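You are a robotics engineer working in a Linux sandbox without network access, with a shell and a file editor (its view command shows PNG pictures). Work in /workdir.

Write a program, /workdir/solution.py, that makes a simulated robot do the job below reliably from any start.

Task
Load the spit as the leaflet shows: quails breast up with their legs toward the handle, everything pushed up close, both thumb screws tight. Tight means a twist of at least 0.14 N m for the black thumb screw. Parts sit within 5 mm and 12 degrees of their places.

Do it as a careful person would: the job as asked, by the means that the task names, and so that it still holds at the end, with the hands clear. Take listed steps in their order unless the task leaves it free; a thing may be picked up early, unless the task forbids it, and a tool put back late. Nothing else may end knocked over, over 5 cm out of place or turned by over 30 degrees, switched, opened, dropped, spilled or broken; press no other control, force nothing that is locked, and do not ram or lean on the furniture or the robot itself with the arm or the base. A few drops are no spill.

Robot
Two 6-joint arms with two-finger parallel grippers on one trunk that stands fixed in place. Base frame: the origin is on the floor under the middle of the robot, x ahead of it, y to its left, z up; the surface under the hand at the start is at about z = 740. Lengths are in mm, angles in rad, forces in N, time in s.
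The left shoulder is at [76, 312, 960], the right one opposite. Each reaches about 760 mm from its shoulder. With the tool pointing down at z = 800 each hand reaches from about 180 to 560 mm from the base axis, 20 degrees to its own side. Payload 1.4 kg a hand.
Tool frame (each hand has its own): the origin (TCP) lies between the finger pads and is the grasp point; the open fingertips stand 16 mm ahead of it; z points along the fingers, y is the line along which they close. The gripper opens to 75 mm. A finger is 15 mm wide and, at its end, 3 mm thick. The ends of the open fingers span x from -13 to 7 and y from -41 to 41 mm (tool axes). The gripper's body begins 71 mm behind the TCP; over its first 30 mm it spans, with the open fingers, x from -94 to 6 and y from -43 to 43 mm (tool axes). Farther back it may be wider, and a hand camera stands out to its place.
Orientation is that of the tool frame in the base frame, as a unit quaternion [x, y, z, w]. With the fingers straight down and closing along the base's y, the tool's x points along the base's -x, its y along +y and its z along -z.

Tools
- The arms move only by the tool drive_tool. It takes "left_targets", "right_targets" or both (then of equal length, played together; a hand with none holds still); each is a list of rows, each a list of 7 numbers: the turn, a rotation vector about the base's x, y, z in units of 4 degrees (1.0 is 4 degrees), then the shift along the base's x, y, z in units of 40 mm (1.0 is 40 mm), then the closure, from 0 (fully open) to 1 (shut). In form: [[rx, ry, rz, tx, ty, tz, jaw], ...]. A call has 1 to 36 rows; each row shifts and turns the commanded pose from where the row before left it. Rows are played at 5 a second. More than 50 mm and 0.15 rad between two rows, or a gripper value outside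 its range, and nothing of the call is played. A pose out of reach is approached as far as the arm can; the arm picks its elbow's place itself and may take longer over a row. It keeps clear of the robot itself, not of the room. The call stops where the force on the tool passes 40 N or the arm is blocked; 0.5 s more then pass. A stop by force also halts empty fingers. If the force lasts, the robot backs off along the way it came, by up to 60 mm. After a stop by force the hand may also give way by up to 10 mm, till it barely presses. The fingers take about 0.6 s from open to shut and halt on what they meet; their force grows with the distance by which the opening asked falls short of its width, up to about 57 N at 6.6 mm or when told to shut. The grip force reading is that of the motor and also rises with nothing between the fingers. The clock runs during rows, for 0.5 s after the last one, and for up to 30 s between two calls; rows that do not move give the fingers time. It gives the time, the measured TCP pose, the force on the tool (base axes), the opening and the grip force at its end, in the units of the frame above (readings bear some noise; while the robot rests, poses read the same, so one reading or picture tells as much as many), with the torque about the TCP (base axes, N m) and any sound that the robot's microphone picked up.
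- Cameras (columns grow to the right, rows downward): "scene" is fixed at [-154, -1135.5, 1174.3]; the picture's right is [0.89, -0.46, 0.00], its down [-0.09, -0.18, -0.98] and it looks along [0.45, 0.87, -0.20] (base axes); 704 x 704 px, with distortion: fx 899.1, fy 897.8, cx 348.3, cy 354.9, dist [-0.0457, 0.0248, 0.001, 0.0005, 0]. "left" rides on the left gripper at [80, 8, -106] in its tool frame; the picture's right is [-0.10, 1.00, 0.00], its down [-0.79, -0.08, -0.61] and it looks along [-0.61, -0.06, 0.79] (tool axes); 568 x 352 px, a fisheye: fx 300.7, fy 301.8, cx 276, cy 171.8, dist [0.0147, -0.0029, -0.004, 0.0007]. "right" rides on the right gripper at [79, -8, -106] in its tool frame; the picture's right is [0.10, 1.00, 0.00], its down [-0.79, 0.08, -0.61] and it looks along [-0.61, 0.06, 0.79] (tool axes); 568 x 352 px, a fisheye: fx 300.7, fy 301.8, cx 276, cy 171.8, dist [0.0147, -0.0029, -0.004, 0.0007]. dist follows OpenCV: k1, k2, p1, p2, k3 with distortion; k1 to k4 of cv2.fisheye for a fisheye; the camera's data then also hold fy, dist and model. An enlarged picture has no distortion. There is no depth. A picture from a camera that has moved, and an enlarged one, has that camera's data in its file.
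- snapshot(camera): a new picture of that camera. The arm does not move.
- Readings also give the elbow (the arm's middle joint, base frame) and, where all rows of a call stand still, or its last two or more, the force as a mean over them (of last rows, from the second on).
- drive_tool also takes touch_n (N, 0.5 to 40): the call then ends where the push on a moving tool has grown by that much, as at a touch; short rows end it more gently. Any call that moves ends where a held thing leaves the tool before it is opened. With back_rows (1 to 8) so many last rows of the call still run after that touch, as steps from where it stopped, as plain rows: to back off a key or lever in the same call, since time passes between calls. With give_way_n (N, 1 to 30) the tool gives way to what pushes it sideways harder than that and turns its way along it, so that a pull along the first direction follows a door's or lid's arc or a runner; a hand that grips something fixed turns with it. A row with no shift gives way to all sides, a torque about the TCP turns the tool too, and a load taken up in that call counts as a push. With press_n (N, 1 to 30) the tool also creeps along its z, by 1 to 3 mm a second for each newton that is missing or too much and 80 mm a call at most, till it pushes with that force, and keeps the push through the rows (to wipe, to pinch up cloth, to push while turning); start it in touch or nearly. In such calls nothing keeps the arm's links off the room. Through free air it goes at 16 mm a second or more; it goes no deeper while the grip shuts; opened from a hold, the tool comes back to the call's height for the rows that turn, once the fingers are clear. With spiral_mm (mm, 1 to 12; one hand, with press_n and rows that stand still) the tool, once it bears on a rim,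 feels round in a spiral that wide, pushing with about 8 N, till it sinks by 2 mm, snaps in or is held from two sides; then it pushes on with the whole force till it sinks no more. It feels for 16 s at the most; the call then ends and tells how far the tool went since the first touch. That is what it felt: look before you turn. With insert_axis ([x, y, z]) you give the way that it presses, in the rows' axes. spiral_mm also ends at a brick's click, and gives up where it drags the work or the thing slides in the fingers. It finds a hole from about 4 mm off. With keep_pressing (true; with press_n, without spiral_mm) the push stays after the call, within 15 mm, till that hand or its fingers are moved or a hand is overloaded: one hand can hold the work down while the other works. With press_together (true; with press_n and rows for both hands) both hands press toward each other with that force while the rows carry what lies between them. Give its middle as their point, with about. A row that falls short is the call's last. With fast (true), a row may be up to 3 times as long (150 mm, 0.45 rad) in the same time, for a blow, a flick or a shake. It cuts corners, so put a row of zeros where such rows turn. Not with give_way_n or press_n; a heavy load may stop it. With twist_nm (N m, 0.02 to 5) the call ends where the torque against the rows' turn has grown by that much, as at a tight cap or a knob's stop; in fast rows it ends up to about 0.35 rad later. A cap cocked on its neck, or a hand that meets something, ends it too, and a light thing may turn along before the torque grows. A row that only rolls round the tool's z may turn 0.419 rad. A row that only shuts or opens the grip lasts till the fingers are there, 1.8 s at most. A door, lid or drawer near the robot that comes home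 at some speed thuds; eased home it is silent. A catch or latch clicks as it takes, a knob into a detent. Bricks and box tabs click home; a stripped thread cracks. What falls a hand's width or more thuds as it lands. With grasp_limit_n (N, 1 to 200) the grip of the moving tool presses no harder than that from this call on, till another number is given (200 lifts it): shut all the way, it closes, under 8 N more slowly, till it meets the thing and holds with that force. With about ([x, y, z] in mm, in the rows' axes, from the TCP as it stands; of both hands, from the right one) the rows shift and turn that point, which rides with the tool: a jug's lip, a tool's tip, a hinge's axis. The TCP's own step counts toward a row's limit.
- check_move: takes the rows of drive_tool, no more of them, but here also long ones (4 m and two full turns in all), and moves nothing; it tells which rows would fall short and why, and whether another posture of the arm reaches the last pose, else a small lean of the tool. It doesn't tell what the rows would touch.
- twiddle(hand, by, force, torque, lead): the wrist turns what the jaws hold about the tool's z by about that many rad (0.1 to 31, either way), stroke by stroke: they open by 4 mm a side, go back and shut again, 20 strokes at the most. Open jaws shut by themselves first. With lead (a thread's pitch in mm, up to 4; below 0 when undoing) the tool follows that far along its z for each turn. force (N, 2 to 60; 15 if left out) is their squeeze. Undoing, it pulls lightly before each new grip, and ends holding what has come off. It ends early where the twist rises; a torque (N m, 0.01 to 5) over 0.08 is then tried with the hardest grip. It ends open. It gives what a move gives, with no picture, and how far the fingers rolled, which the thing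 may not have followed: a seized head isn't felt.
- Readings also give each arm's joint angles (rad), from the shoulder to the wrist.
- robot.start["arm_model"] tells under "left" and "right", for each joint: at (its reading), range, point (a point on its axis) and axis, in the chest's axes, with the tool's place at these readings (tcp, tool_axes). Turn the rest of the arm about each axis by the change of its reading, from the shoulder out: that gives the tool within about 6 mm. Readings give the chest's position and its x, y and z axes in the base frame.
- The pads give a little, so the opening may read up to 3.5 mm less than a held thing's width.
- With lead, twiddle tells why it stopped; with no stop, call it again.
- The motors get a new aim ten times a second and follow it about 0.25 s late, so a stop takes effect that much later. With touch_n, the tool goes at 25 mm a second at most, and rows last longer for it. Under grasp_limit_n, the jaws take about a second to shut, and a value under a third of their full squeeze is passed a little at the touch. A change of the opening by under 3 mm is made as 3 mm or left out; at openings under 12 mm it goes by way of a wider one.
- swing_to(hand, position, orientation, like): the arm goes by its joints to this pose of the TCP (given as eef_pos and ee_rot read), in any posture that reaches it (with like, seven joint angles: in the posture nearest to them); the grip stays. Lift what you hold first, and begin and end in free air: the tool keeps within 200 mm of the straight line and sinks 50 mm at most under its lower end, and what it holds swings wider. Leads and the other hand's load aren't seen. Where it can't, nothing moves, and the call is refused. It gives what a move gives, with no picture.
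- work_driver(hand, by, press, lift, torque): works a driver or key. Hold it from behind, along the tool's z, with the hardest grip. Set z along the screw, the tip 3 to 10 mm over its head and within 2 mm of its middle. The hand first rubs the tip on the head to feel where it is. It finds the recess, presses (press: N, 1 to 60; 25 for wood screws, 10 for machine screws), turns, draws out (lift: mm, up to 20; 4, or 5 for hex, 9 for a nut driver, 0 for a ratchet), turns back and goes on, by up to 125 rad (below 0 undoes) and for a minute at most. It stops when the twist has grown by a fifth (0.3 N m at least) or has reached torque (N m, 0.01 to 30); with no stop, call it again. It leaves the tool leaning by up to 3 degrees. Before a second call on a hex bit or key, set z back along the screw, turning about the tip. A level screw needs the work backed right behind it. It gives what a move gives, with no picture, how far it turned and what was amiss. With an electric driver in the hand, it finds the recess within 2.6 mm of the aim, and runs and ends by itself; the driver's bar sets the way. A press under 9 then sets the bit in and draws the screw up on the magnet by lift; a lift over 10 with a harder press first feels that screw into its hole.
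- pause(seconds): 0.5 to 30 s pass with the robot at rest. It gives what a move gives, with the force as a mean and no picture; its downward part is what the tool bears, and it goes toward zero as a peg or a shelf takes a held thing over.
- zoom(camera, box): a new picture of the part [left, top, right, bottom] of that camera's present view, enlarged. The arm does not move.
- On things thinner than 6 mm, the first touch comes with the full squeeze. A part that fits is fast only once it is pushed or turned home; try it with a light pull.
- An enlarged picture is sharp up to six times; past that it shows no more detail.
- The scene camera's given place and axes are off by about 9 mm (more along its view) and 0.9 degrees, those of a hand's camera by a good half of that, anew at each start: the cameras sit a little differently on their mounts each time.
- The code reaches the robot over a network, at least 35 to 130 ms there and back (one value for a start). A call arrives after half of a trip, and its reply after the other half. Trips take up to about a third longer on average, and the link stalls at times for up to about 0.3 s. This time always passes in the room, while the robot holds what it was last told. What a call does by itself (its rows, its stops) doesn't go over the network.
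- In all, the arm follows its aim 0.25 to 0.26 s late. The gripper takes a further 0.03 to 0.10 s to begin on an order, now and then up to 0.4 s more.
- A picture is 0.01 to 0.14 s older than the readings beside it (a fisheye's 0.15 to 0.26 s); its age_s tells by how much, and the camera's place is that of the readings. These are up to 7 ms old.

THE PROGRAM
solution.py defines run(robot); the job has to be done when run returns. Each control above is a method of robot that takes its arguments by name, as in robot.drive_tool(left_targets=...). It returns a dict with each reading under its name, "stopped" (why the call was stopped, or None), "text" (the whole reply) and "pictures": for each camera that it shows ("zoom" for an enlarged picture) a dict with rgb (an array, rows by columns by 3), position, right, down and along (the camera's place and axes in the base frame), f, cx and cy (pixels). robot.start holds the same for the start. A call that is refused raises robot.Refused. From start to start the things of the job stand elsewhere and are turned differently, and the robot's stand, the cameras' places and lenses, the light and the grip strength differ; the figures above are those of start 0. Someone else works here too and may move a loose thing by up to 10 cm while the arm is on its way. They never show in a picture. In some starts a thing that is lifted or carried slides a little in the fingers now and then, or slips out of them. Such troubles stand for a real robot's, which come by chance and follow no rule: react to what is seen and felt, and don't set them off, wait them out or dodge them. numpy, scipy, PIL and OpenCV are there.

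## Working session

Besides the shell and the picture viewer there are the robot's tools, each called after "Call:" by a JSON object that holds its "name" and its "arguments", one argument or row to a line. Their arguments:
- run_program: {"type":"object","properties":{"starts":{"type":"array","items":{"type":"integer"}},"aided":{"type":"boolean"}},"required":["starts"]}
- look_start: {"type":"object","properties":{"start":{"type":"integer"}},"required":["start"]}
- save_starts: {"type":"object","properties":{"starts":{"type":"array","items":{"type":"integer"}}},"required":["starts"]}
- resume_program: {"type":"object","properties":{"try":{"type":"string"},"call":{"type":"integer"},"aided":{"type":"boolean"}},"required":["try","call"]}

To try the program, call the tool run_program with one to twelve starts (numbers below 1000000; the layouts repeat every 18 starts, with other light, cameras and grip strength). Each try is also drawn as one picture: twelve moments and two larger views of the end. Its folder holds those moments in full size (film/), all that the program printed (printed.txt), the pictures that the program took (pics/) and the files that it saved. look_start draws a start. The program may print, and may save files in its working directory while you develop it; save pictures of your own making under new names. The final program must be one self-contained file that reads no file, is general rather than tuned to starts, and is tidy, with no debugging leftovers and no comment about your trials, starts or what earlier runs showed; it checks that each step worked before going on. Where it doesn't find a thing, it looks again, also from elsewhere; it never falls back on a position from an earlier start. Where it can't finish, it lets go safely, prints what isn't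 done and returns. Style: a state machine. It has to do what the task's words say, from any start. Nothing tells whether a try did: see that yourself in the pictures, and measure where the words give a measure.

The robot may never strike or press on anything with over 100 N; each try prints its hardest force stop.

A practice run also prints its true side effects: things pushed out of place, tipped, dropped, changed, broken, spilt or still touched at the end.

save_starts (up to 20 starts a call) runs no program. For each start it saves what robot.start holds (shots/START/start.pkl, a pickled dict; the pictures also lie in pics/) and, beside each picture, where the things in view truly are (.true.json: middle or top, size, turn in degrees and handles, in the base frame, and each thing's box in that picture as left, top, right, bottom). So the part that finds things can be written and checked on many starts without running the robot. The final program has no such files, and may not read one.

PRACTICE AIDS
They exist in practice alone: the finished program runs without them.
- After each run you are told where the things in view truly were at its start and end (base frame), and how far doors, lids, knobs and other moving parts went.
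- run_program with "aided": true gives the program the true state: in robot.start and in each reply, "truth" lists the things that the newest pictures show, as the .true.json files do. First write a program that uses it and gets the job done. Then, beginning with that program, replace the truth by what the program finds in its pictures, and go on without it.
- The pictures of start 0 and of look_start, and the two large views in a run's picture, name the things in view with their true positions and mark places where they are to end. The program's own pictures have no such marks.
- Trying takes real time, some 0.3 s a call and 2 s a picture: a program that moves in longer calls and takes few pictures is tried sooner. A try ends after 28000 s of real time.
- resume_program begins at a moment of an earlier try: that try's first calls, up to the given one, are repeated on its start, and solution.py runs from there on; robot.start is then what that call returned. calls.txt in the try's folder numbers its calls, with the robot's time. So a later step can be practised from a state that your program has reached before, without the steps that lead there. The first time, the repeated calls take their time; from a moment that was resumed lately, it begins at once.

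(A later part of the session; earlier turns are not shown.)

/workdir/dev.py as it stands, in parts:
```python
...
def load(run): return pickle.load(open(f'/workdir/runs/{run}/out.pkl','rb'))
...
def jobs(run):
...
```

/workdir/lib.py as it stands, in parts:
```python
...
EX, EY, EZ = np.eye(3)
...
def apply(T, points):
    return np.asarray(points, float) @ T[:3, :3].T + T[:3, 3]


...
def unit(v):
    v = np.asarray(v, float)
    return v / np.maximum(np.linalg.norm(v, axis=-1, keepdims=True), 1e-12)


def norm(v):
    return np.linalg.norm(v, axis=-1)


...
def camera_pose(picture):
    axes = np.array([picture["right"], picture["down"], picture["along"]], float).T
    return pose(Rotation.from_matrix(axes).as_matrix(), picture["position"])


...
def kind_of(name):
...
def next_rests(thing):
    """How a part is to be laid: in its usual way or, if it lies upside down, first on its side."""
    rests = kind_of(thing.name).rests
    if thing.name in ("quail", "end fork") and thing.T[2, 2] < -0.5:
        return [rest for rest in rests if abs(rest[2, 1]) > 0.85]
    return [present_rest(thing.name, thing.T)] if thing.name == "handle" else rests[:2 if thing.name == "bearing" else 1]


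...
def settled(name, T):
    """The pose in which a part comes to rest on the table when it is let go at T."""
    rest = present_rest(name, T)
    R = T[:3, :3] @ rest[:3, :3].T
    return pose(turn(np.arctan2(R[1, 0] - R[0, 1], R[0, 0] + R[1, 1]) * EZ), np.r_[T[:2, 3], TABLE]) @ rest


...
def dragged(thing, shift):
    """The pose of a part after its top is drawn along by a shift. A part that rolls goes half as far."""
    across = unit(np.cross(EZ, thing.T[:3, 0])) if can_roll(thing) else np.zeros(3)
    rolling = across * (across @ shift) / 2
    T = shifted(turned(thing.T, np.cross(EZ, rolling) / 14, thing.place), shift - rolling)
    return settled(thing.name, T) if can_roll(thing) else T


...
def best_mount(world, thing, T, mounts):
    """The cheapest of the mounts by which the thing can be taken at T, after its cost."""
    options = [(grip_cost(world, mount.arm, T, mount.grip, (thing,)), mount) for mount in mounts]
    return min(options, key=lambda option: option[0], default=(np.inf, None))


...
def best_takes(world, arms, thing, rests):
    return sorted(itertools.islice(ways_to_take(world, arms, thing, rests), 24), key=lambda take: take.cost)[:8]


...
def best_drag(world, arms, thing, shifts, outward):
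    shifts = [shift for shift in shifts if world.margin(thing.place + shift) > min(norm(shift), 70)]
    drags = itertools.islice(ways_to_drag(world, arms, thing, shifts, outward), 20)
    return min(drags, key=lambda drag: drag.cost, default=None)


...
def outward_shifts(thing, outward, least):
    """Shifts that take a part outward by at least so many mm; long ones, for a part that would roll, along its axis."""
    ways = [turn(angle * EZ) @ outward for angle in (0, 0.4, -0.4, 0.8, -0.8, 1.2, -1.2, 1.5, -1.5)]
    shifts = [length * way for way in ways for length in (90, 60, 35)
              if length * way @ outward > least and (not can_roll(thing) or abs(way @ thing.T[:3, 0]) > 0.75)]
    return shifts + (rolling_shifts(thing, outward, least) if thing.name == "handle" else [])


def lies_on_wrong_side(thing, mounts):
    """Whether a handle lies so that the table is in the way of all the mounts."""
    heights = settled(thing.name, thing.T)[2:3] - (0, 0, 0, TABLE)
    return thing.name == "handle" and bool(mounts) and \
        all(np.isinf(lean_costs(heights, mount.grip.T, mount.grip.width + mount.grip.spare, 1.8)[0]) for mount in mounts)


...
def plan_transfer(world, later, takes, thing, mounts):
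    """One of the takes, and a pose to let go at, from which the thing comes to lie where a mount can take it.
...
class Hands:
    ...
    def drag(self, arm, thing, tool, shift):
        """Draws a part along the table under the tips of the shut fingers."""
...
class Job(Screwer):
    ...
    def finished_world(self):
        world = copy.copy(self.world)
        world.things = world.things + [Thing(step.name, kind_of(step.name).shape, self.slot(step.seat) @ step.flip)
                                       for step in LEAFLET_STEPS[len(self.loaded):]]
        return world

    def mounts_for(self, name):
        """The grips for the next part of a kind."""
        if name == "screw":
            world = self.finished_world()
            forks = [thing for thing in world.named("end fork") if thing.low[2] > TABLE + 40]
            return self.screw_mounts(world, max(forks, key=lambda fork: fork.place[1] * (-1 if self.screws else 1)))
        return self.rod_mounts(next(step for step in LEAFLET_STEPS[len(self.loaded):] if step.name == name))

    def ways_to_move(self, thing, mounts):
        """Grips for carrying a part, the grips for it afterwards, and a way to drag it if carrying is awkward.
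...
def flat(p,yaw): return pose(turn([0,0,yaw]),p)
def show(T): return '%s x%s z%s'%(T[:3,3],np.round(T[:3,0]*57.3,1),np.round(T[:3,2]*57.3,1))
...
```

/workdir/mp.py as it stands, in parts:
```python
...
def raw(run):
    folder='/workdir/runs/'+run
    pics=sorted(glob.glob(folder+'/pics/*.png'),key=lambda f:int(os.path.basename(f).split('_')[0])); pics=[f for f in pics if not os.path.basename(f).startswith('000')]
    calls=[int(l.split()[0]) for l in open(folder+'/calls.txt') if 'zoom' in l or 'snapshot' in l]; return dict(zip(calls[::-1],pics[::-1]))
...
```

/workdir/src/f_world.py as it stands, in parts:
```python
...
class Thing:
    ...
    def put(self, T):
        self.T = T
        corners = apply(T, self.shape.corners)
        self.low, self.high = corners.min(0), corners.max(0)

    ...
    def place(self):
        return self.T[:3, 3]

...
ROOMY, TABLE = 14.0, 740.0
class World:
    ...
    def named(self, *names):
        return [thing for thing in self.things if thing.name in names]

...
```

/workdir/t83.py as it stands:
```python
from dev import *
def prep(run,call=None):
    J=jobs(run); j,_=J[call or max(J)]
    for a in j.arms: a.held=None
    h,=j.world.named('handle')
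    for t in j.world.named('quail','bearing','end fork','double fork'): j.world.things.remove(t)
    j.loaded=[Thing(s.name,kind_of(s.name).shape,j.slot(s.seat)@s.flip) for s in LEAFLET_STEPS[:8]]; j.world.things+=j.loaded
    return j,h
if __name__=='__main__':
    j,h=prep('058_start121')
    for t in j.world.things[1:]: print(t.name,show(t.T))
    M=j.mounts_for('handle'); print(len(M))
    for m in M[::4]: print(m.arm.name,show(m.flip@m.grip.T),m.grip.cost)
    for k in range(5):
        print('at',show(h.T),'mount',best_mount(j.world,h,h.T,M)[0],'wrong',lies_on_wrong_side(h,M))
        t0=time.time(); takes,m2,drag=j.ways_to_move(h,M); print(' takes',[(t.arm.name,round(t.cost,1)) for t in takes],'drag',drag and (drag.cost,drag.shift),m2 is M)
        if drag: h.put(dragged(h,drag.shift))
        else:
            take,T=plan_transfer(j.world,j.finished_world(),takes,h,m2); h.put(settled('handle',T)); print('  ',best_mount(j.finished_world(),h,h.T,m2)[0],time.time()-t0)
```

```bash
cd /workdir && cat > t84.py <<'E'
from t83 import *
j,h=prep('058_start121'); M=[m for m in j.mounts_for('handle') if m.arm.name=='right']
for first in (h.T,flat((400,-375,TABLE),0)@kind_of('handle').rests[0]):
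  h.put(first)
  for k in range(3):
        print('at',show(h.T),'mount',best_mount(j.world,h,h.T,M)[0],'wrong',lies_on_wrong_side(h,M))
        t0=time.time(); takes,m2,drag=j.ways_to_move(h,M); print(' takes',len(takes),'drag',drag and (drag.cost,drag.shift,show(drag.tool)),m2 is M)
        if drag: h.put(dragged(h,drag.shift))
        else:
            take,T=plan_transfer(j.world,j.finished_world(),takes,h,m2); h.put(settled('handle',T)); print('  ',best_mount(j.finished_world(),h,h.T,m2)[0],time.time()-t0)
E
timeout 400 python t84.py; grep -n -A12 "def failure" src/f_world.py; cat > t85.py <<'E'
from t80 import *
run='057_start121'; m=raw(run)
calls={int(l.split()[0]):l.split() for l in open(f'runs/{run}/calls.txt') if l.split()[0].isdigit()}
prev=0
for c in sorted(m):
    if 950<c<1500:
        p=json.load(open(m[c][:-4]+'.json')); T=camera_pose(p); h,w=cv2.imread(m[c]).shape[:2]
        r=T[:3,:3]@unit(np.array([(w/2-p['cx'])/p['f'],(h/2-p['cy'])/p['f'],1])); print(c,c-prev,calls[c][1],T[:3,3],(T[:3,3]+r*(753-T[2,3])/r[2])[:2],end=' | ' if c%1 else '\n')
    prev=c
E
timeout 100 python t85.py | tail -n +4
```

```text
at [ 426.1 -378.1  753.4] x[ 53.7 -19.9  -0.9] z[ 0.7 -0.8 57.3] mount inf wrong True
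 takes 0 drag (np.float64(0.0), array([ -7.6, -20.6,   0. ]), '[ 426.8 -378.1  782.6] x[-57.3   0.    0. ] z[  0.    0.  -57.3]') True
at [ 422.2 -388.4  753.3] x[ 53.9 -19.3   0. ] z[-13.7 -38.1  40.5] mount 0.839536210492912 wrong False
 takes 8 drag None True
   1.6200288727357173 0.7166626453399658
at [ 575.  -235.   753.3] x[ -0.  -57.3   0. ] z[-40.5   0.   40.5] mount 1.6200288727357173 wrong False
 takes 8 drag None True
   1.6200288727357173 0.6614880561828613
at [ 400.  -375.   753.3] x[57.3  0.   0. ] z[ 0.   0.  57.3] mount inf wrong True
 takes 0 drag (np.float64(0.0), array([ 0., 22.,  0.]), '[ 400.8 -375.   782.3] x[-57.3   0.    0. ] z[  0.    0.  -57.3]') True
at [ 400.  -364.   753.3] x[57.3  0.   0. ] z[ 0.  40.5 40.5] mount 0.8311688894388098 wrong False
 takes 8 drag None True
   1.6200288727357173 0.7139472961425781
at [ 575.  -235.   753.3] x[ -0.  -57.3   0. ] z[40.5 -0.  40.5] mount 1.6200288727357173 wrong False
 takes 8 drag None True
   1.6200288727357173 0.655625581741333
46:    def failure(self, tool, text):
47-        """Notes a pose of the tool that has led to a trouble, and returns that trouble."""
48-        self.bad_poses.append(tool)
49-        return Trouble(text)
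50-
51:    def failures_near(self, tool):
52-        return sum(norm(tool[:3, 3] - T[:3, 3]) < 14 and (tool * T)[:3, :3].sum() > 2.9 for T in self.bad_poses)
53-
54-    def beside(self, arm):
55-        """The world with an arm's hand in it, for the other arm to move in."""
56-        world = copy.copy(self)
57-        world.things = self.things + hand_at(arm.tool, arm.width) + [Thing("wrist", WRIST, arm.tool)]
58-        return world
59-
60-    def named(self, *names):
61-        return [thing for thing in self.things if thing.name in names]
62-
63-    def margin(self, point):
963 50 1608.0 [ 440.1  165.2 1018.7] [633.8 127.1]
966 3 1611.8 [536.2 148.3 992.3] [613.1 171.6]
969 3 1617.4 [439.  -40.8 941.8] [449.4  35.4]
972 3 1623.3 [356.   81.2 920.6] [445.9  24.8]
977 5 1637.5 [402.4 -60.6 907.5] [448.8  25.5]
986 9 1648.2 [418.7 -62.6 900.8] [443.6  58. ]
990 4 1654.7 [ 553.6 -233.   940.5] [600.2 -88.9]
999 9 1668.2 [ 552.9 -143.2  940.3] [597.5 -17.4]
1009 10 1684.5 [464.8 -92.9 966.5] [693.5 -87.2]
1012 3 1688.5 [ 547.8  -35.9 1009.6] [ 607.6 -118.7]
1015 3 1694.5 [480.1 -40.9 937.7] [660.3 -88.4]
1021 6 1701.6 [500.2 -29.6 918.2] [ 656.7 -118.1]
1028 7 1709.8 [499.3  25.1 917.7] [660.8 -57.6]
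1052 24 1746.2 [ 440.1   68.4 1016.3] [630.1  37.4]
1055 3 1754.2 [552.6 104.  975.9] [567.7  18.1]
1058 3 1761.2 [443.9 538.9 927.2] [427.5 516.2]
1061 3 1766.7 [323.2 507.7 898.2] [425.9 496.2]
1065 4 1775.9 [362.8 502.9 905.5] [427.3 492.1]
1088 23 1805.0 [341.2 157.2 937.3] [389.9 152.7]
1091 3 1810.3 [406.3 283.4 889.3] [390.2 170.6]
1096 5 1825.6 [410.1   0.1 848.4] [397.5 152.1]
1105 9 1836.1 [411.   15.2 841.2] [392.9 185.2]
1115 10 1856.4 [391.1 153.9 898.3] [454.7  73.7]
1118 3 1861.7 [533.3 125.  915.8] [468.9  84.9]
1121 3 1865.8 [409.5 -18.  973. ] [473.1  86.8]
1124 3 1871.5 [430.1  58.2 984.4] [441.3  23.8]
1127 3 1875.8 [479.3 224.1 934.9] [461.3 -50.4]
1130 3 1879.6 [332.5 157.4 914.5] [491.6  -0.3]
1133 3 1885.5 [340.7 -70.6 885.4] [593.  207.6]
1136 3 1889.0 [336.2  33.9 944.2] [548.8 109.2]
1141 5 1930.2 [ 409.6 -191.1  905.8] [497.7 -83.5]
1144 3 1934.9 [389.6 -36.5 911.4] [510.6 -97.9]
1147 3 1939.7 [532.2 -62.8 945.4] [ 496.4 -105.8]
1151 4 1952.2 [404.5 170.4 902.9] [480.7  75.3]
1154 3 1957.0 [391.4  22.4 910.1] [489.1  87.9]
1157 3 1964.2 [545.3 143.4 921. ] [468.1  91.2]
1161 4 1979.2 [ 435.8 -127.3  907.6] [496.3  -3.4]
1164 3 1985.1 [387.8  25.8 912.7] [505.3 -29.5]
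1167 3 1989.1 [490.5  -7.5 954.8] [494.4 -30.9]
1171 4 2001.6 [369.7 187.8 911.7] [412.4  75. ]
1174 3 2005.6 [318.2  55.  914.5] [420.9  87.8]
1177 3 2012.3 [507.6 179.  892.1] [392.6  86.2]
1181 4 2027.2 [ 408.7 -158.2  906.6] [500.3 -52.5]
1184 3 2031.8 [385.7  -9.7 911.1] [505.3 -68.4]
1187 3 2039.1 [ 551.2 -113.9  932.6] [481.2 -58. ]
1192 5 2058.6 [ 358.2  413.  1091.2] [338.6 467.8]
1194 2 2059.7 [ 354.6 -411.2 1091.5] [ 370.8 -521.6]
1197 3 2061.9 [ 358.4  413.  1092.3] [340.5 465.2]
1199 2 2063.0 [ 355.3 -410.6 1091.5] [ 371.4 -520.3]
1202 3 2068.3 [384.6 328.1 981.7] [852.8 559.7]
1204 2 2069.5 [ 391.6 -342.8  977.4] [1140.2 -654.3]
1207 3 2073.0 [ 407.2  311.6 1067.5] [595.5 366.3]
1209 2 2074.2 [ 405.1 -321.5 1057. ] [ 666.9 -386.6]
1212 3 2077.9 [ 513.3  255.9 1085.3] [501.  269.8]
1214 2 2079.1 [ 508.1 -257.1 1082.7] [ 554.8 -294.8]
1217 3 2084.4 [ 286.9  243.5 1015.4] [1063.5  295.7]
1219 2 2085.6 [ 296.  -255.9 1010.7] [1631.6 -261.4]
1222 3 2089.0 [ 259.8  334.2 1038.5] [988.9 105.8]
1224 2 2090.1 [ 274.1 -350.1 1035.9] [1262.8   30.8]
1227 3 2093.9 [ 436.1  281.4 1006.7] [ 764.3 -123.1]
1229 2 2095.1 [ 457.4 -294.2 1001. ] [816.8 209.7]
1232 3 2099.4 [ 439.3  603.2 1047.5] [478.3 407.1]
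1234 2 2100.6 [ 461.6 -608.7 1061.6] [ 493.  -423.5]
1237 3 2104.6 [ 355.   385.1 1043.2] [815.6 199.7]
1239 2 2105.8 [ 370.7 -393.5 1052.7] [ 853.7 -165.9]
1242 3 2110.3 [ 494.6  436.9 1064. ] [490.5 380.2]
1244 2 2111.5 [ 507.3 -435.1 1078.1] [ 500.3 -390.9]
1247 3 2115.1 [ 476.3  272.1 1060.1] [554.3 138.3]
1249 2 2116.2 [ 485.  -266.7 1072. ] [ 564.5 -138.2]
1252 3 2119.8 [ 320.1  278.1 1050.2] [259.7  83.1]
1254 2 2120.9 [ 334.9 -269.2 1061. ] [268.5 -81. ]
1257 3 2125.7 [ 245.1  230.5 1022.9] [667.6 171.9]
1259 2 2126.8 [ 259.  -229.1 1026.9] [ 696.7 -135.4]
1262 3 2130.9 [ 362.2  229.4 1063.3] [527.9 182. ]
1264 2 2132.0 [ 376.6 -233.4 1062.9] [ 548.  -157.5]
1267 3 2137.0 [ 356.  111. 1078.] [757.  401.1]
1269 2 2138.1 [ 363.4 -117.9 1079.4] [ 899.8 -397.2]
1272 3 2142.3 [238.9 184.3 966.1] [1229.6  806.7]
1274 2 2143.4 [ 246.  -189.3  968.8] [ 2362.2 -1237. ]
1277 3 2147.4 [ 221.3  302.3 1104.3] [447.5 350.5]
1279 2 2148.6 [ 231.1 -316.7 1097.7] [ 502.7 -336.3]
1283 4 2184.7 [327.1 216.7 939.7] [392.3 209.9]
1287 4 2190.7 [441.4 116.6 907.6] [388.  234.5]
1290 3 2198.8 [430.  328.5 904.7] [370.9 197.3]
1293 3 2208.2 [421.  293.2 905.2] [366.2 163.1]
1296 3 2212.6 [291.3 242.3 907.9] [375.8 181.3]
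1299 3 2217.9 [344.7  85.5 913.1] [388.4 194. ]
1302 3 2223.5 [374.1  72.6 902.7] [382. 183.]
1305 3 2228.2 [271.8 186.8 903.6] [369.6 182.9]
1311 6 2245.1 [463.7  42.  808.4] [382.1 183.3]
1333 22 2277.2 [ 428.9 -408.6  904.1] [ 536.4 -374.7]
1336 3 2281.8 [ 553.3 -498.1  902.3] [ 541.3 -381.6]
1340 4 2288.1 [ 522.5 -528.7  847.5] [ 543.8 -382.9]
1349 9 2298.7 [ 528.1 -508.6  844.2] [ 545.7 -341.5]
1353 4 2306.5 [ 454.9 -136.3  897.6] [ 686.4 -114.8]
1390 37 2362.4 [ 437.7   56.5 1019.1] [631.1  22.2]
1393 3 2370.4 [553.9  87.8 979.5] [567.5   6.1]
1398 5 2382.8 [ 315.6 -417.2  908.5] [ 433.2 -370.7]
1401 3 2386.9 [ 372.8 -276.   909.9] [ 435.1 -379. ]
1404 3 2391.0 [ 195.5 -276.9  915.6] [ 377.1 -353.3]
1408 4 2401.4 [ 353.9 -358.3  903.8] [ 432.4 -374.7]
1426 18 2423.7 [ 329.8 -379.2  936.2] [ 413.2 -366.8]
1429 3 2429.0 [ 435.5 -261.5  911.6] [ 401.9 -379.1]
1432 3 2434.3 [ 229.5 -378.8  904.4] [ 349.8 -371. ]
1436 4 2444.7 [ 324.1 -382.4  906.5] [ 403.  -367.3]
1453 17 2465.3 [ 328.4 -380.4  936. ] [ 410.9 -367. ]
1456 3 2470.6 [ 445.8 -483.6  908.3] [ 396.8 -363.4]
1459 3 2475.9 [ 227.7 -378.6  904.2] [ 348.4 -370.4]
1463 4 2486.4 [ 325.5 -381.   904.4] [ 407.  -366.2]
1482 19 2508.6 [ 330.1 -379.5  937.6] [ 412.2 -366.8]
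1485 3 2513.9 [ 437.  -261.8  912.8] [ 404.3 -379.1]
1488 3 2519.3 [ 229.4 -379.   904.5] [ 349.9 -370.2]
1492 4 2529.2 [ 325.2 -380.2  906.3] [ 405.3 -367.1]
```

```bash
cd /workdir; for r in 048_start27 050_start45 054_start63 055_start81 054_start48 055_start66 050_start30; do echo == $r; awk '/STATE clear/{p=1} /STATE mount/{exit} p' runs/$r/log.txt | grep -E "transfer|dragged|TROUBLE|slide|took|observe" | cut -c1-170 | head -16; done; head -12 runs/057_start120/printed.txt
```

```text
== 048_start27
 158   observe screw 0.70 [492.1 202.2 760.6] y-64.6 r[-0.0 0.7 -0.3] d[1.3 1.1 -0.1] TRUE [499, 191, 762] y-64 t90
 158   transfer left c3.4 [-3.5 -6.1 9.9] x[-49.7 24.7 -14.0] z[25.1 25.0 -45.0] to [365.0 10.0 752.3] x[49.6 28.6 0.0] z[-14.3 24.8 49.6] 0.0s
 165   took left screw 23.8 [-3.5 -6.1 9.9] x[-49.7 24.7 -14.0] z[25.1 25.0 -45.0]
 172   slide left 9.2/9.0 r[0.1 0.2 -0.3] d[-1.4 0.0 0.0] 23.8
 183   observe screw 0.87 [358.9 8.9 751.9] y18.1 r[-0.1 5.3 -10.2] d[-4.8 2.3 0.9] TRUE [374, 13, 753] y108 t90
 190   observe double fork 0.70 [578.2 13.0 751.1] y-133.1 r[0.0 0.1 -0.0] d[1.4 -0.4 0.2] TRUE [583, 13, 751] y-133 t0
 190   transfer left c5.5 [-35.0 3.6 12.0] x[57.2 -2.1 3.6] z[4.1 28.5 -49.5] to [365.0 -130.0 751.0] x[-57.3 0.0 0.0] z[0.0 0.0 57.3] 0.1s
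 198 TROUBLE Trouble the fingers did not get hold of the double fork ['clear', 'transfer', 'lift', 'take', 'failure']
 210   observe double fork 0.75 [580.0 13.3 749.6] y-131.3 r[-0.0 0.0 1.8] d[-1.5 1.1 -1.4] TRUE [583, 13, 751] y-131 t0
 217   observe double fork 0.67 [578.4 13.9 748.7] y-130.9 r[0.5 -0.0 0.4] d[0.6 -1.5 -1.8] TRUE [583, 13, 751] y-131 t0
 217   transfer left c3.7 [-3.3 3.2 20.0] x[28.5 -44.6 -22.0] z[5.2 27.9 -49.8] to [400.0 -130.0 751.0] x[-57.3 0.0 0.0] z[0.0 0.0 57.3] 0.1s
 224 TROUBLE Trouble the fingers did not get hold of the double fork ['clear', 'transfer', 'lift', 'take', 'failure']
 236   observe double fork 0.31 [576.9 4.5 750.0] y-116.1 r[-0.2 0.7 14.8] d[8.2 5.0 0.0] TRUE [575, -9, 751] y-118 t0
 244   observe double fork 0.72 [571.6 -9.9 749.7] y62.2 r[0.1 -0.3 -0.0] d[-1.4 -1.1 -0.9] TRUE [575, -9, 751] y-118 t0
 259   slide left 11.4/13.0 r[-0.1 -0.2 -0.0] d[0.8 -1.1 0.2] 0.0
 263   dragged double fork left [561.1 -10.7 769.2] x[-0.0 57.3 -0.0] z[54.7 0.0 -17.0] [-2.5 -34.9 -0.0] [571.9 -36.9 750.5]
== 050_start45
 328   observe screw 0.71 [488.6 203.5 764.3] y-64.1 r[-0.0 0.7 -0.9] d[-0.5 -1.3 2.1] TRUE [499, 191, 762] y-64 t90
 328   transfer left c3.0 [-14.6 -6.7 12.0] x[-34.9 22.1 -39.6] z[45.4 17.1 -30.5] to [365.0 10.0 753.7] x[48.1 27.8 -14.2] z[-3.7 31.0 48.1] 0.0s
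 338 TROUBLE Trouble the fingers did not get hold of the screw ['clear', 'transfer', 'lift', 'take', 'failure']
 351   observe screw 0.30 [491.8 192.1 765.0] y-63.9 r[0.0 2.2 0.2] d[11.7 -2.1 0.7] TRUE [500, 181, 759] y-114 t69
 358   observe screw 0.81 [491.3 190.5 763.6] y-62.3 r[2.4 -0.4 0.1] d[1.7 -0.0 -1.7] TRUE [500, 181, 759] y-114 t69
 358   transfer left c3.7 [-17.9 -6.0 6.9] x[31.0 -31.4 36.5] z[48.2 20.2 -23.5] to [365.0 10.0 757.1] x[44.7 25.8 -24.9] z[-14.0 49.2 25.8] 0.0s
 366   took left screw 23.4 [-17.9 -6.0 6.9] x[31.0 -31.4 36.5] z[48.2 20.2 -23.5]
 372   slide left 9.2/9.0 r[0.0 -0.2 -0.3] d[0.8 -0.9 0.0] 23.4
 382   observe screw 0.41 [363.2 1.0 754.1] y26.2 r[0.0 3.2 -1.0] d[-5.9 -0.7 -5.0] TRUE [380, 6, 753] y116 t90
 389   observe double fork 0.71 [579.0 14.1 749.5] y47.0 r[-0.1 0.4 -0.1] d[0.5 -1.6 -1.0] TRUE [583, 13, 751] y-133 t0
 405   slide left 6.6/14.5 r[-0.7 -0.8 0.0] d[0.8 -1.5 0.6] 0.2
 409   dragged double fork left [568.4 12.7 769.5] x[11.6 -56.0 -3.7] z[53.4 12.2 -17.0] [-41.9 42.9 -0.0] [535.6 52.3 750.4]
 418   observe double fork 0.63 [539.6 49.8 750.8] y47.0 r[0.1 -0.1 0.0] d[0.9 -4.7 0.5] TRUE [544, 49, 751] y-133 t0
 425   observe double fork 0.73 [539.9 49.9 751.6] y46.8 r[0.2 -0.5 -0.3] d[0.2 -0.3 0.6] TRUE [544, 49, 751] y-133 t0
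 425   transfer left c3.8 [-34.4 14.6 11.2] x[57.3 0.7 1.9] z[2.0 -19.5 -53.8] to [400.0 -95.0 751.0] x[49.6 28.6 0.0] z[0.0 0.0 57.3] 0.2s
 432   took left double fork 2.3 [-34.4 14.6 11.2] x[57.3 0.7 1.9] z[2.0 -19.5 -53.8]
== 054_start63
 168   observe screw 0.71 [489.8 204.6 763.8] y-64.2 r[0.0 1.5 0.1] d[-1.3 -0.0 2.0] TRUE [499, 191, 762] y-64 t90
 168   transfer left c2.7 [-3.7 -1.7 6.0] x[-39.5 11.4 -39.9] z[41.5 10.9 -38.0] to [365.0 10.0 752.3] x[49.6 28.6 0.0] z[-7.7 13.4 55.2] 0.1s
 178   took left screw 23.5 [-3.7 -1.7 6.0] x[-39.5 11.4 -39.9] z[41.5 10.9 -38.0]
 186   slide left 4.2/9.0 r[-0.1 -0.3 -0.2] d[1.0 -0.9 0.0] 23.5
 197   observe screw 0.86 [361.6 7.1 752.4] y30.8 r[-0.0 -1.1 0.5] d[-4.8 -0.2 0.0] TRUE [377, 12, 752] y-59 t90
 204   observe double fork 0.79 [578.9 13.1 750.0] y-133.2 r[-0.1 0.0 -0.1] d[1.0 0.1 -0.8] TRUE [583, 13, 751] y-133 t0
 204   transfer left c5.7 [-35.0 3.6 12.0] x[57.2 -2.0 3.4] z[3.9 28.6 -49.5] to [365.0 -130.0 751.0] x[-57.3 0.0 0.0] z[0.0 0.0 57.3] 0.1s
 212 TROUBLE Trouble the fingers did not get hold of the double fork ['clear', 'transfer', 'lift', 'take', 'failure']
 225   observe double fork 0.61 [572.3 13.2 750.5] y-139.1 r[0.5 0.4 -5.9] d[4.5 -4.7 -0.2] TRUE [578, 12, 751] y-139 t0
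 232   observe double fork 0.73 [573.7 12.8 751.0] y-139.0 r[-0.1 -0.2 0.1] d[-0.9 1.3 0.2] TRUE [578, 12, 751] y-139 t0
 232   transfer left c7.7 [-34.3 3.5 12.1] x[57.3 -0.6 1.0] z[1.2 28.6 -49.6] to [365.0 -130.0 751.0] x[-57.3 0.0 0.0] z[0.0 0.0 57.3] 0.1s
 243   took left double fork 0.5 [-34.3 3.5 12.1] x[57.3 -0.6 1.0] z[1.2 28.6 -49.6]
 251   slide left 7.1/9.0 r[-0.0 -0.2 -0.2] d[0.3 -2.0 0.0] 0.5
 262   observe double fork 0.05 [365.2 -144.2 757.7] y165.6 r[0.1 0.0 -14.2] d[0.2 12.5 6.7] TRUE [578, 12, 751] y-141 t0
 262 TROUBLE Missing the double fork is not where it was ['_run_module_as_main', '_run_code', '<module>', 'clear', 'transfer', 'observe']
 262 TROUBLE Missing the double fork is not where it was put ['_run_module_as_main', '_run_code', '<module>', 'clear', 'transfer']
== 055_start81
 157   observe double fork 0.65 [580.9 15.3 746.5] y47.1 r[-0.5 0.0 0.3] d[3.1 0.2 -4.2] TRUE [583, 13, 751] y-133 t0
 170   slide left 7.3/14.5 r[-0.2 -0.0 0.1] d[1.3 -0.5 -0.1] 0.0
 174   dragged double fork left [576.5 19.5 777.4] x[-54.1 0.0 -18.9] z[17.4 -21.9 -50.0] [-2.3 34.9 -0.0] [572.0 45.7 749.2]
 182   observe double fork 0.52 [573.8 42.9 748.8] y46.7 r[0.1 0.1 -0.5] d[-0.8 -3.2 -0.4] TRUE [578, 42, 751] y-133 t0
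 189   observe double fork 0.70 [573.8 42.2 749.6] y-133.3 r[0.4 0.1 0.6] d[-0.6 0.5 -1.1] TRUE [578, 42, 751] y-133 t0
 189   transfer left c4.2 [-3.0 3.3 20.1] x[28.6 -44.4 -22.4] z[3.6 27.6 -50.1] to [400.0 -130.0 751.0] x[-57.3 0.0 0.0] z[0.0 0.0 57.3] 0.0s
 201   took left double fork 13.0 [-3.0 3.3 20.1] x[28.6 -44.4 -22.4] z[3.6 27.6 -50.1]
 209   slide left 5.5/9.0 r[-0.0 0.1 0.1] d[-0.7 -0.4 0.0] 13.0
 219   observe double fork 0.24 [397.5 -140.3 747.1] y-165.4 r[0.3 -0.1 14.6] d[1.6 10.1 -3.9] TRUE [398, -136, 751] y-153 t0
 228   observe bearing 0.88 [360.2 67.4 755.2] y86.0 r[3.0 -0.1 0.2] d[1.4 -0.6 1.0] TRUE [363, 66, 755] y86 t0
 240   took right bearing 23.8 [-0.0 13.9 19.2] x[-0.0 49.1 -29.5] z[0.0 -29.5 -49.1]
== 054_start48
 343   observe double fork 0.75 [607.3 8.3 750.8] y-105.4 r[-0.1 0.0 0.4] d[0.8 1.6 0.3] TRUE [609, 7, 751] y75 t0
 343   transfer right c3.2 [9.6 -7.4 18.5] x[49.0 13.8 -26.2] z[-29.6 21.0 -44.4] to [435.0 -410.0 751.0] x[-49.6 -28.6 0.0] z[0.0 0.0 57.3] 0.6s
 357 TROUBLE Trouble the fingers did not get hold of the double fork ['clear', 'transfer', 'lift', 'take', 'failure']
 370   observe double fork 0.54 [622.1 17.8 751.0] y-99.6 r[0.4 -0.5 5.8] d[-13.1 11.8 0.2] TRUE [626, 15, 751] y80 t0
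 377   observe double fork 0.57 [623.3 18.0 748.3] y81.2 r[0.1 -0.2 0.2] d[-0.4 -0.3 -2.0] TRUE [626, 15, 751] y80 t0
 377   transfer left c3.8 [1.7 21.2 20.8] x[-0.0 37.8 -43.1] z[-6.3 -42.8 -37.5] to [540.0 -165.0 751.0] x[0.0 57.3 0.0] z[0.0 0.0 57.3] 2.0s
 384   took left double fork 13.3 [1.7 21.2 20.8] x[-0.0 37.8 -43.1] z[-6.3 -42.8 -37.5]
 390   slide left 8.2/9.0 r[-0.2 -0.2 -0.1] d[0.6 -0.5 0.0] 13.3
 402   observe double fork 0.71 [542.1 -167.1 749.4] y82.3 r[-0.8 0.1 -7.6] d[-1.5 -1.5 -1.6] TRUE [542, -167, 751] y82 t0
 411   observe bearing 0.89 [502.7 152.7 755.0] y102.1 r[-0.3 -0.6 0.3] d[0.4 -0.1 0.1] TRUE [506, 151, 755] y102 t0
 422   took right bearing 23.8 [-0.0 19.9 13.2] x[-0.0 35.6 -44.9] z[0.0 -44.9 -35.6]
== 055_start66
 166   observe double fork 0.80 [606.6 7.8 749.5] y-105.1 r[0.1 -0.1 0.9] d[1.5 0.7 0.1] TRUE [609, 7, 751] y75 t0
 166   transfer right c3.6 [13.5 -2.5 14.7] x[38.0 14.7 -40.3] z[-42.7 7.5 -37.5] to [435.0 -410.0 751.0] x[-49.6 -28.6 0.0] z[0.0 0.0 57.3] 0.8s
 176   took right double fork 27.4 [13.5 -2.5 14.7] x[38.0 14.7 -40.3] z[-42.7 7.5 -37.5]
 184   slide right 4.5/9.0 r[-0.2 -1.1 0.1] d[3.9 -1.2 0.0] 27.2
 195   observe double fork 0.79 [441.8 -409.3 751.8] y-144.0 r[-0.3 0.1 5.9] d[-3.2 -0.7 0.8] TRUE [443, -409, 751] y36 t0
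 203   observe bearing 0.89 [503.3 152.5 755.0] y102.4 r[0.2 -1.4 1.0] d[0.1 -0.5 0.2] TRUE [506, 151, 755] y102 t0
 213   took right bearing 23.9 [-0.0 19.9 13.2] x[-0.0 35.6 -44.9] z[0.0 -44.9 -35.6]
== 050_start30
 176   observe double fork 0.72 [606.0 8.0 747.9] y74.7 r[0.5 0.5 -0.1] d[1.9 -0.1 0.6] TRUE [609, 7, 751] y75 t0
 176   transfer right c3.5 [-13.6 2.3 14.6] x[-37.6 -14.7 -40.7] z[43.0 -7.0 -37.2] to [435.0 -410.0 751.0] x[49.6 28.6 0.0] z[0.0 0.0 57.3] 1.2s
 188   took right double fork 27.2 [-13.6 2.3 14.6] x[-37.6 -14.7 -40.7] z[43.0 -7.0 -37.2]
 195   slide right 5.3/9.0 r[-0.2 -1.0 0.2] d[3.3 -0.2 0.0] 27.2
 206   observe double fork 0.71 [440.3 -404.6 751.7] y36.3 r[0.3 0.4 6.1] d[4.0 4.5 0.7] TRUE [441, -405, 751] y36 t0
 214   observe bearing 0.88 [503.0 152.1 754.3] y102.5 r[0.4 -1.5 0.5] d[0.4 -0.0 0.2] TRUE [506, 151, 755] y102 t0
 223   took right bearing 24.0 [-0.0 19.9 13.2] x[-0.0 35.6 -44.9] z[0.0 -44.9 -35.6]
Trouble in state clear: the fingers did not get hold of the double fork
Trouble in state clear: the fingers did not get hold of the double fork
Trouble in state clear: the fingers did not get hold of the double fork
Trouble in state clear: the fingers did not get hold of the double fork
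Trouble in state clear: the fingers did not get hold of the double fork
Trouble in state fetch: the double fork is not where it was
Trouble in state mount: the quail does not go onto the rod
Trouble in state fetch: the screw does not come to lie within reach
```

```bash
cd /workdir && python - <<'E'
import cv2,numpy as np,glob
r='runs/058_start117/'
ims=[cv2.resize(cv2.imread(r+f),(400,400)) for f in('f0171_last_look.jpg','f0200_last_look.jpg','f0238_last_look.jpg','f0304_last_look.jpg')]
print(sorted(glob.glob(r+'film/*')))
f=cv2.imread(r+'film.png'); f=cv2.resize(f,(1600,int(f.shape[0]*1600/f.shape[1])))
cv2.imwrite('v/a.png',np.vstack([np.hstack(ims),f]))
E
```

```text
['runs/058_start117/film/00_0s.png', 'runs/058_start117/film/01_27s.png', 'runs/058_start117/film/02_61s.png', 'runs/058_start117/film/03_86s.png', 'runs/058_start117/film/04_141s.png', 'runs/058_start117/film/05_207s.png', 'runs/058_start117/film/06_265s.png', 'runs/058_start117/film/07_382s.png', 'runs/058_start117/film/08_496s.png', 'runs/058_start117/film/09_619s.png', 'runs/058_start117/film/10_863s.png', 'runs/058_start117/film/11_931s.png']
```

View /workdir/v/a.png

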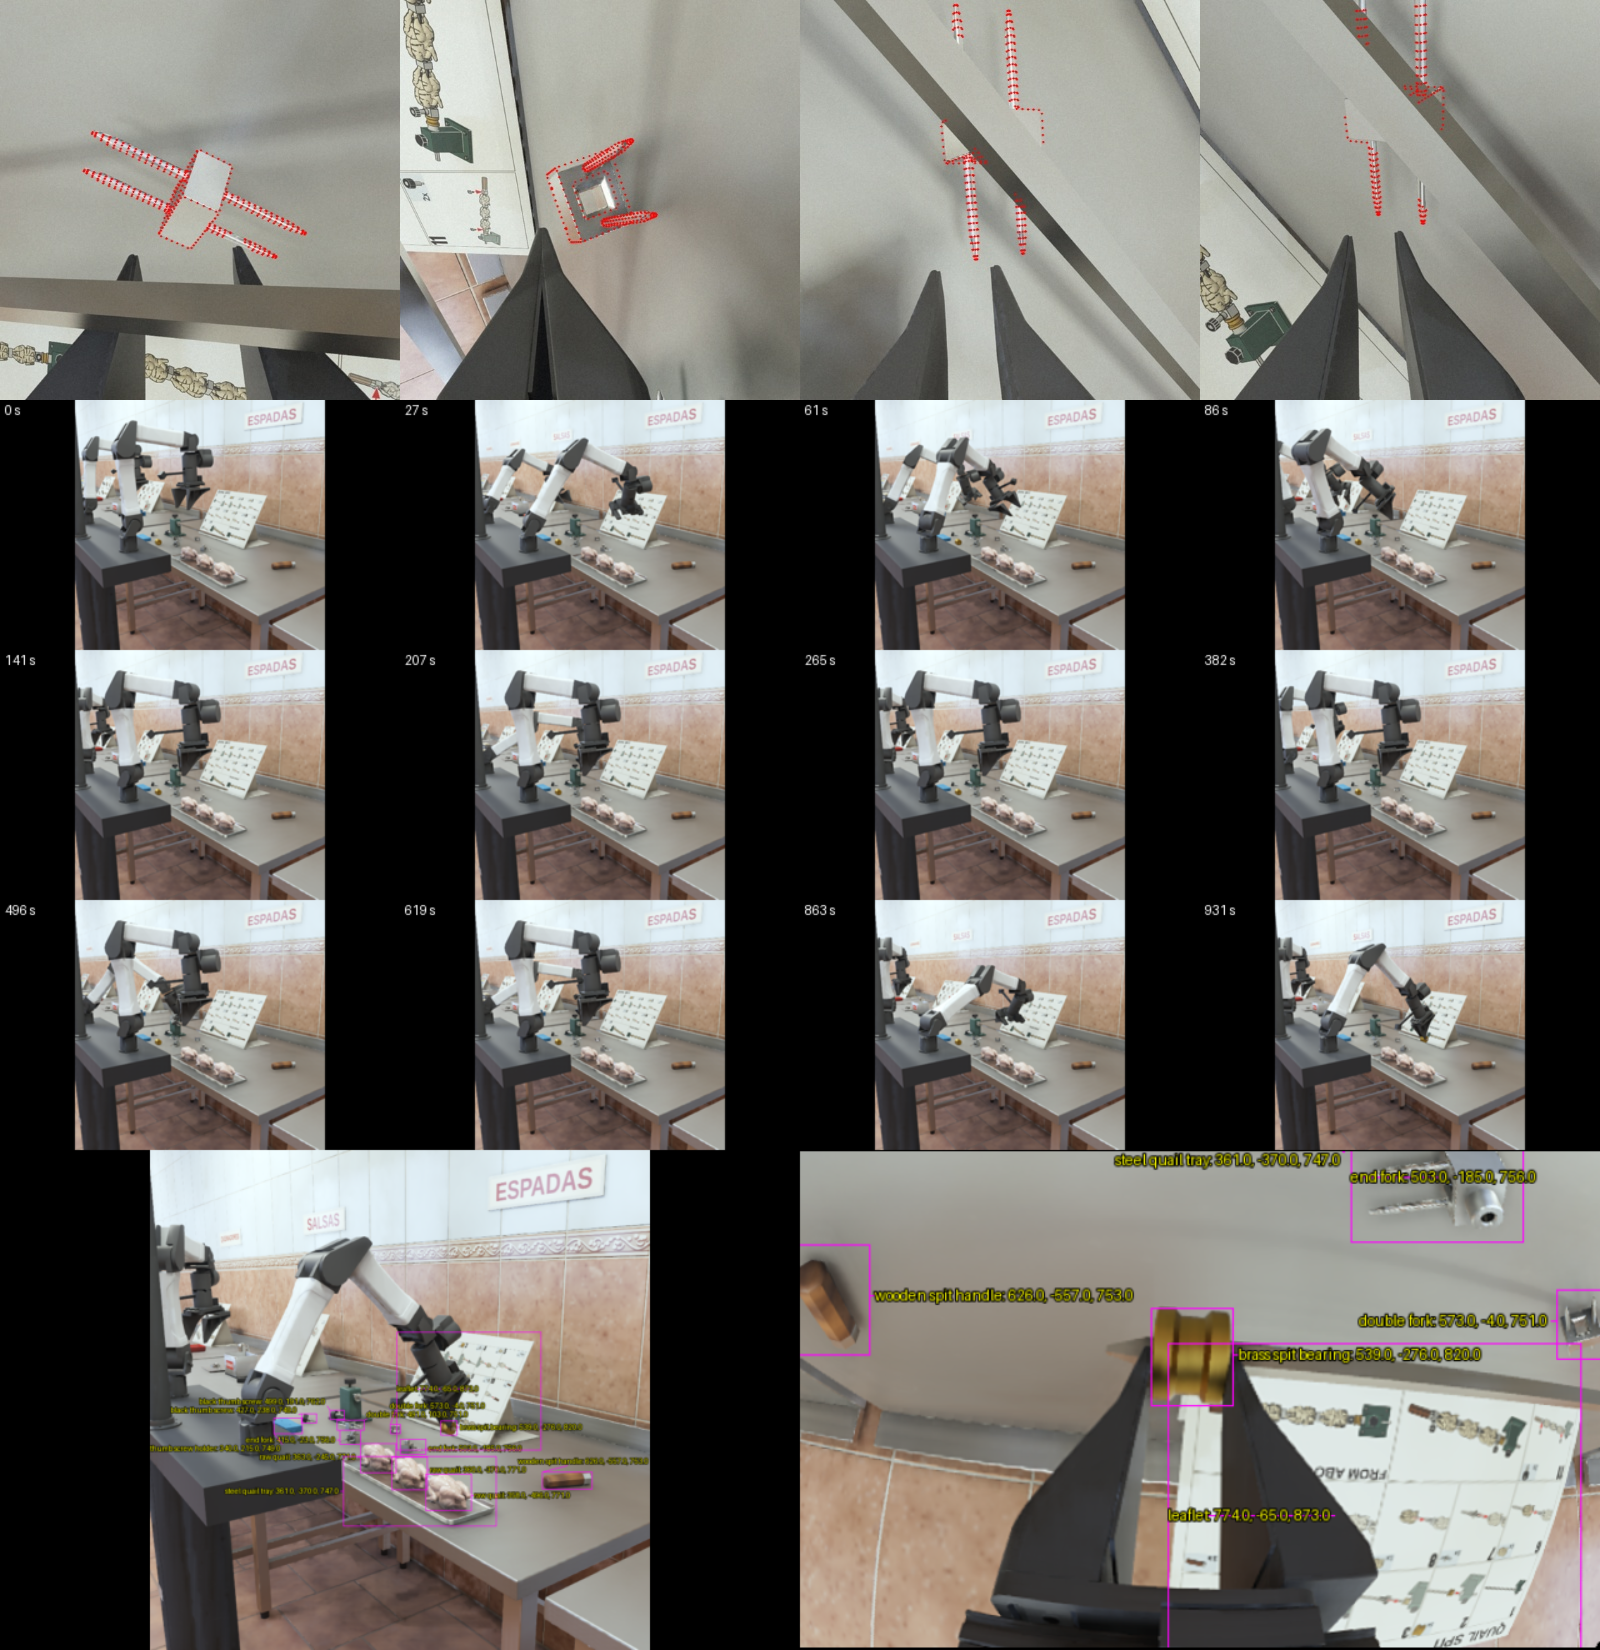

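```bash
cd /workdir && cat e.py; sed -n 30,48p src/f_world.py; cat > t86.py <<'E'
from dev import *
for run,c,P in(('058_start117',190,(578,10)),('055_start66',None,(607,8)),('054_start48',None,(607,8))):
    J=jobs(run)
    if not J: print(run,'none'); continue
    c=c or min(k for k in J if J[k][1]=='clear'); j,_=J[c]; t=min(j.world.named('double fork'),key=lambda t:norm(t.place[:2]-P)); print(run,c,show(t.T))
    out=-j.rod.T[:3,1]
    print(' takes',[(k.arm.name,round(float(k.cost),1)) for k in best_takes(j.world,j.arms,t,next_rests(t))])
    for n in range(5):
        t0=time.time(); d=best_drag(j.world,j.arms,t,outward_shifts(t,out,30),out)
        print('  drag',d and (round(float(d.cost),2),d.arm.name,show(d.tool),d.shift,apply(d.tool,16*EZ)-t.place),'%.1fs'%(time.time()-t0))
        if not d: break
        j.world.bad_poses.append(d.tool)
E
timeout 300 python t86.py
```

```text
import glob
def files(): return sorted(glob.glob('/workdir/src/*.py'))
def sub(a,b,path=None,all=False):
    hits=[f for f in ([path] if path else files()) if a in open(f).read()]
    assert len(hits)==1 or (all and hits),(hits,a[:70])
    for f in hits:
        s=open(f).read(); assert all or s.count(a)==1,('many',a[:70]); open(f,'w').write(s.replace(a,b))
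def cut(a,b,new):
    """replace from a up to (not including) b"""
    hits=[f for f in files() if a in open(f).read()]; assert len(hits)==1,(hits,a[:70])
    s=open(hits[0]).read(); assert s.count(a)==1,('many',a); i=s.index(a); j=s.index(b,i+1) if b else len(s); open(hits[0],'w').write(s[:i]+new+s[j:])

def hand_at(T, opening):
    return [Thing("finger", FINGERS[side], T @ pose(None, EY * side * opening / 2)) for side in (1, -1)] + [
        Thing("palm", PALM, T)]


PARKED = np.array([-0.95, -0.1, 1.85, 1.3, 1.57, -0.5])
READY = np.array([-0.1, -0.05, 1.75, 1.2, 1.57, 0.0])
ROOMY, TABLE = 14.0, 740.0


class World:
    def __init__(self):
        self.things = [Thing("robot", ROBOT_BASE, np.eye(4))]
        self.border, self.bad_poses = None, []

    def failure(self, tool, text):
        """Notes a pose of the tool that has led to a trouble, and returns that trouble."""
        self.bad_poses.append(tool)
058_start117 190 [575.6   7.3 750.8] x[-39.8 -41.2   0.2] z[ 0.8 -0.5 57.3]
 takes [('left', 5.3), ('left', 5.7)]
  drag (-0.39, 'left', '[565.2   5.7 770. ] x[ 11.6 -56.   -3.7] z[ 53.4  12.2 -17. ]', array([-41.8,  43. ,  -0. ]), array([ 4.5,  1.8, 14.4])) 2.1s
  drag (1.61, 'left', '[565.2   5.7 770. ] x[ 11.6 -56.   -3.7] z[ 53.4  12.2 -17. ]', array([-41.8,  43. ,  -0. ]), array([ 4.5,  1.8, 14.4])) 2.1s
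  drag (3.61, 'left', '[565.2   5.7 770. ] x[ 11.6 -56.   -3.7] z[ 53.4  12.2 -17. ]', array([-41.8,  43. ,  -0. ]), array([ 4.5,  1.8, 14.4])) 2.1s
  drag (5.61, 'left', '[565.2   5.7 770. ] x[ 11.6 -56.   -3.7] z[ 53.4  12.2 -17. ]', array([-41.8,  43. ,  -0. ]), array([ 4.5,  1.8, 14.4])) 2.1s
  drag (7.61, 'left', '[565.2   5.7 770. ] x[ 11.6 -56.   -3.7] z[ 53.4  12.2 -17. ]', array([-41.8,  43. ,  -0. ]), array([ 4.5,  1.8, 14.4])) 2.1s
055_start66 158 [606.3   9.4 749.4] x[-15.8 -55.1   0.2] z[ 0.9 -0.  57.3]
 takes [('left', 2.4), ('left', 2.6), ('left', 2.9), ('right', 3.6), ('left', 3.7), ('left', 3.8), ('right', 3.9), ('left', 3.9)]
  drag (-2.6, 'left', '[599.9   9.  777.4] x[-36.   33.7 -29.1] z[ 36.    0.  -44.6]', array([-60. ,  -0.2,   0. ]), array([ 3.6, -0.4, 15.6])) 0.6s
  drag (-2.6, 'left', '[599.6   8.7 776. ] x[-13.8  54.5 -11.1] z[ 36.   -0.  -44.6]', array([-60. ,  -0.2,   0. ]), array([ 3.3, -0.7, 14.2])) 0.6s
  drag (-2.6, 'right', '[599.2  10.1 775.7] x[ 13.8 -54.5  11.1] z[ 36.    0.  -44.6]', array([-60. ,  -0.2,   0. ]), array([ 3. ,  0.7, 13.9])) 0.6s
  drag (-2.6, 'left', '[599.6  10.1 776. ] x[-13.8 -54.5 -11.1] z[ 36.    0.  -44.6]', array([-60. ,  -0.2,   0. ]), array([ 3.3,  0.7, 14.2])) 0.6s
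  drag (-1.61, 'left', '[598.3   8.8 775.8] x[-22.2  46.4 -25.3] z[ 43.    0.  -37.8]', array([-35. ,  -0.1,   0. ]), array([ 4. , -0.6, 15.8])) 0.6s
054_start48 337 [606.    9.5 750.6] x[-15.7 -55.1  -0.1] z[ 0.5 -0.2 57.3]
 takes [('left', 2.3), ('left', 2.7), ('right', 3.1), ('right', 3.2), ('left', 3.4), ('right', 3.5), ('left', 3.7), ('right', 3.8)]
  drag (-2.6, 'left', '[599.6   9.  778.5] x[-36.   33.7 -29.1] z[ 36.    0.  -44.6]', array([-60.,   0.,   0.]), array([ 3.6, -0.4, 15.5])) 0.6s
  drag (-2.6, 'left', '[599.3   8.8 777.1] x[-13.8  54.5 -11.1] z[ 36.   -0.  -44.6]', array([-60.,   0.,   0.]), array([ 3.3, -0.7, 14.1])) 0.6s
  drag (-2.6, 'right', '[598.9  10.2 776.9] x[ 13.8 -54.5  11.1] z[ 36.    0.  -44.6]', array([-60.,   0.,   0.]), array([ 3. ,  0.7, 13.9])) 0.6s
  drag (-2.6, 'left', '[599.3  10.2 777.1] x[-13.8 -54.5 -11.1] z[ 36.    0.  -44.6]', array([-60.,   0.,   0.]), array([ 3.3,  0.7, 14.1])) 0.6s
  drag (-1.61, 'left', '[598.    8.9 776.9] x[-22.2  46.4 -25.3] z[ 43.    0.  -37.8]', array([-35.,   0.,   0.]), array([ 4. , -0.6, 15.8])) 0.6s
```

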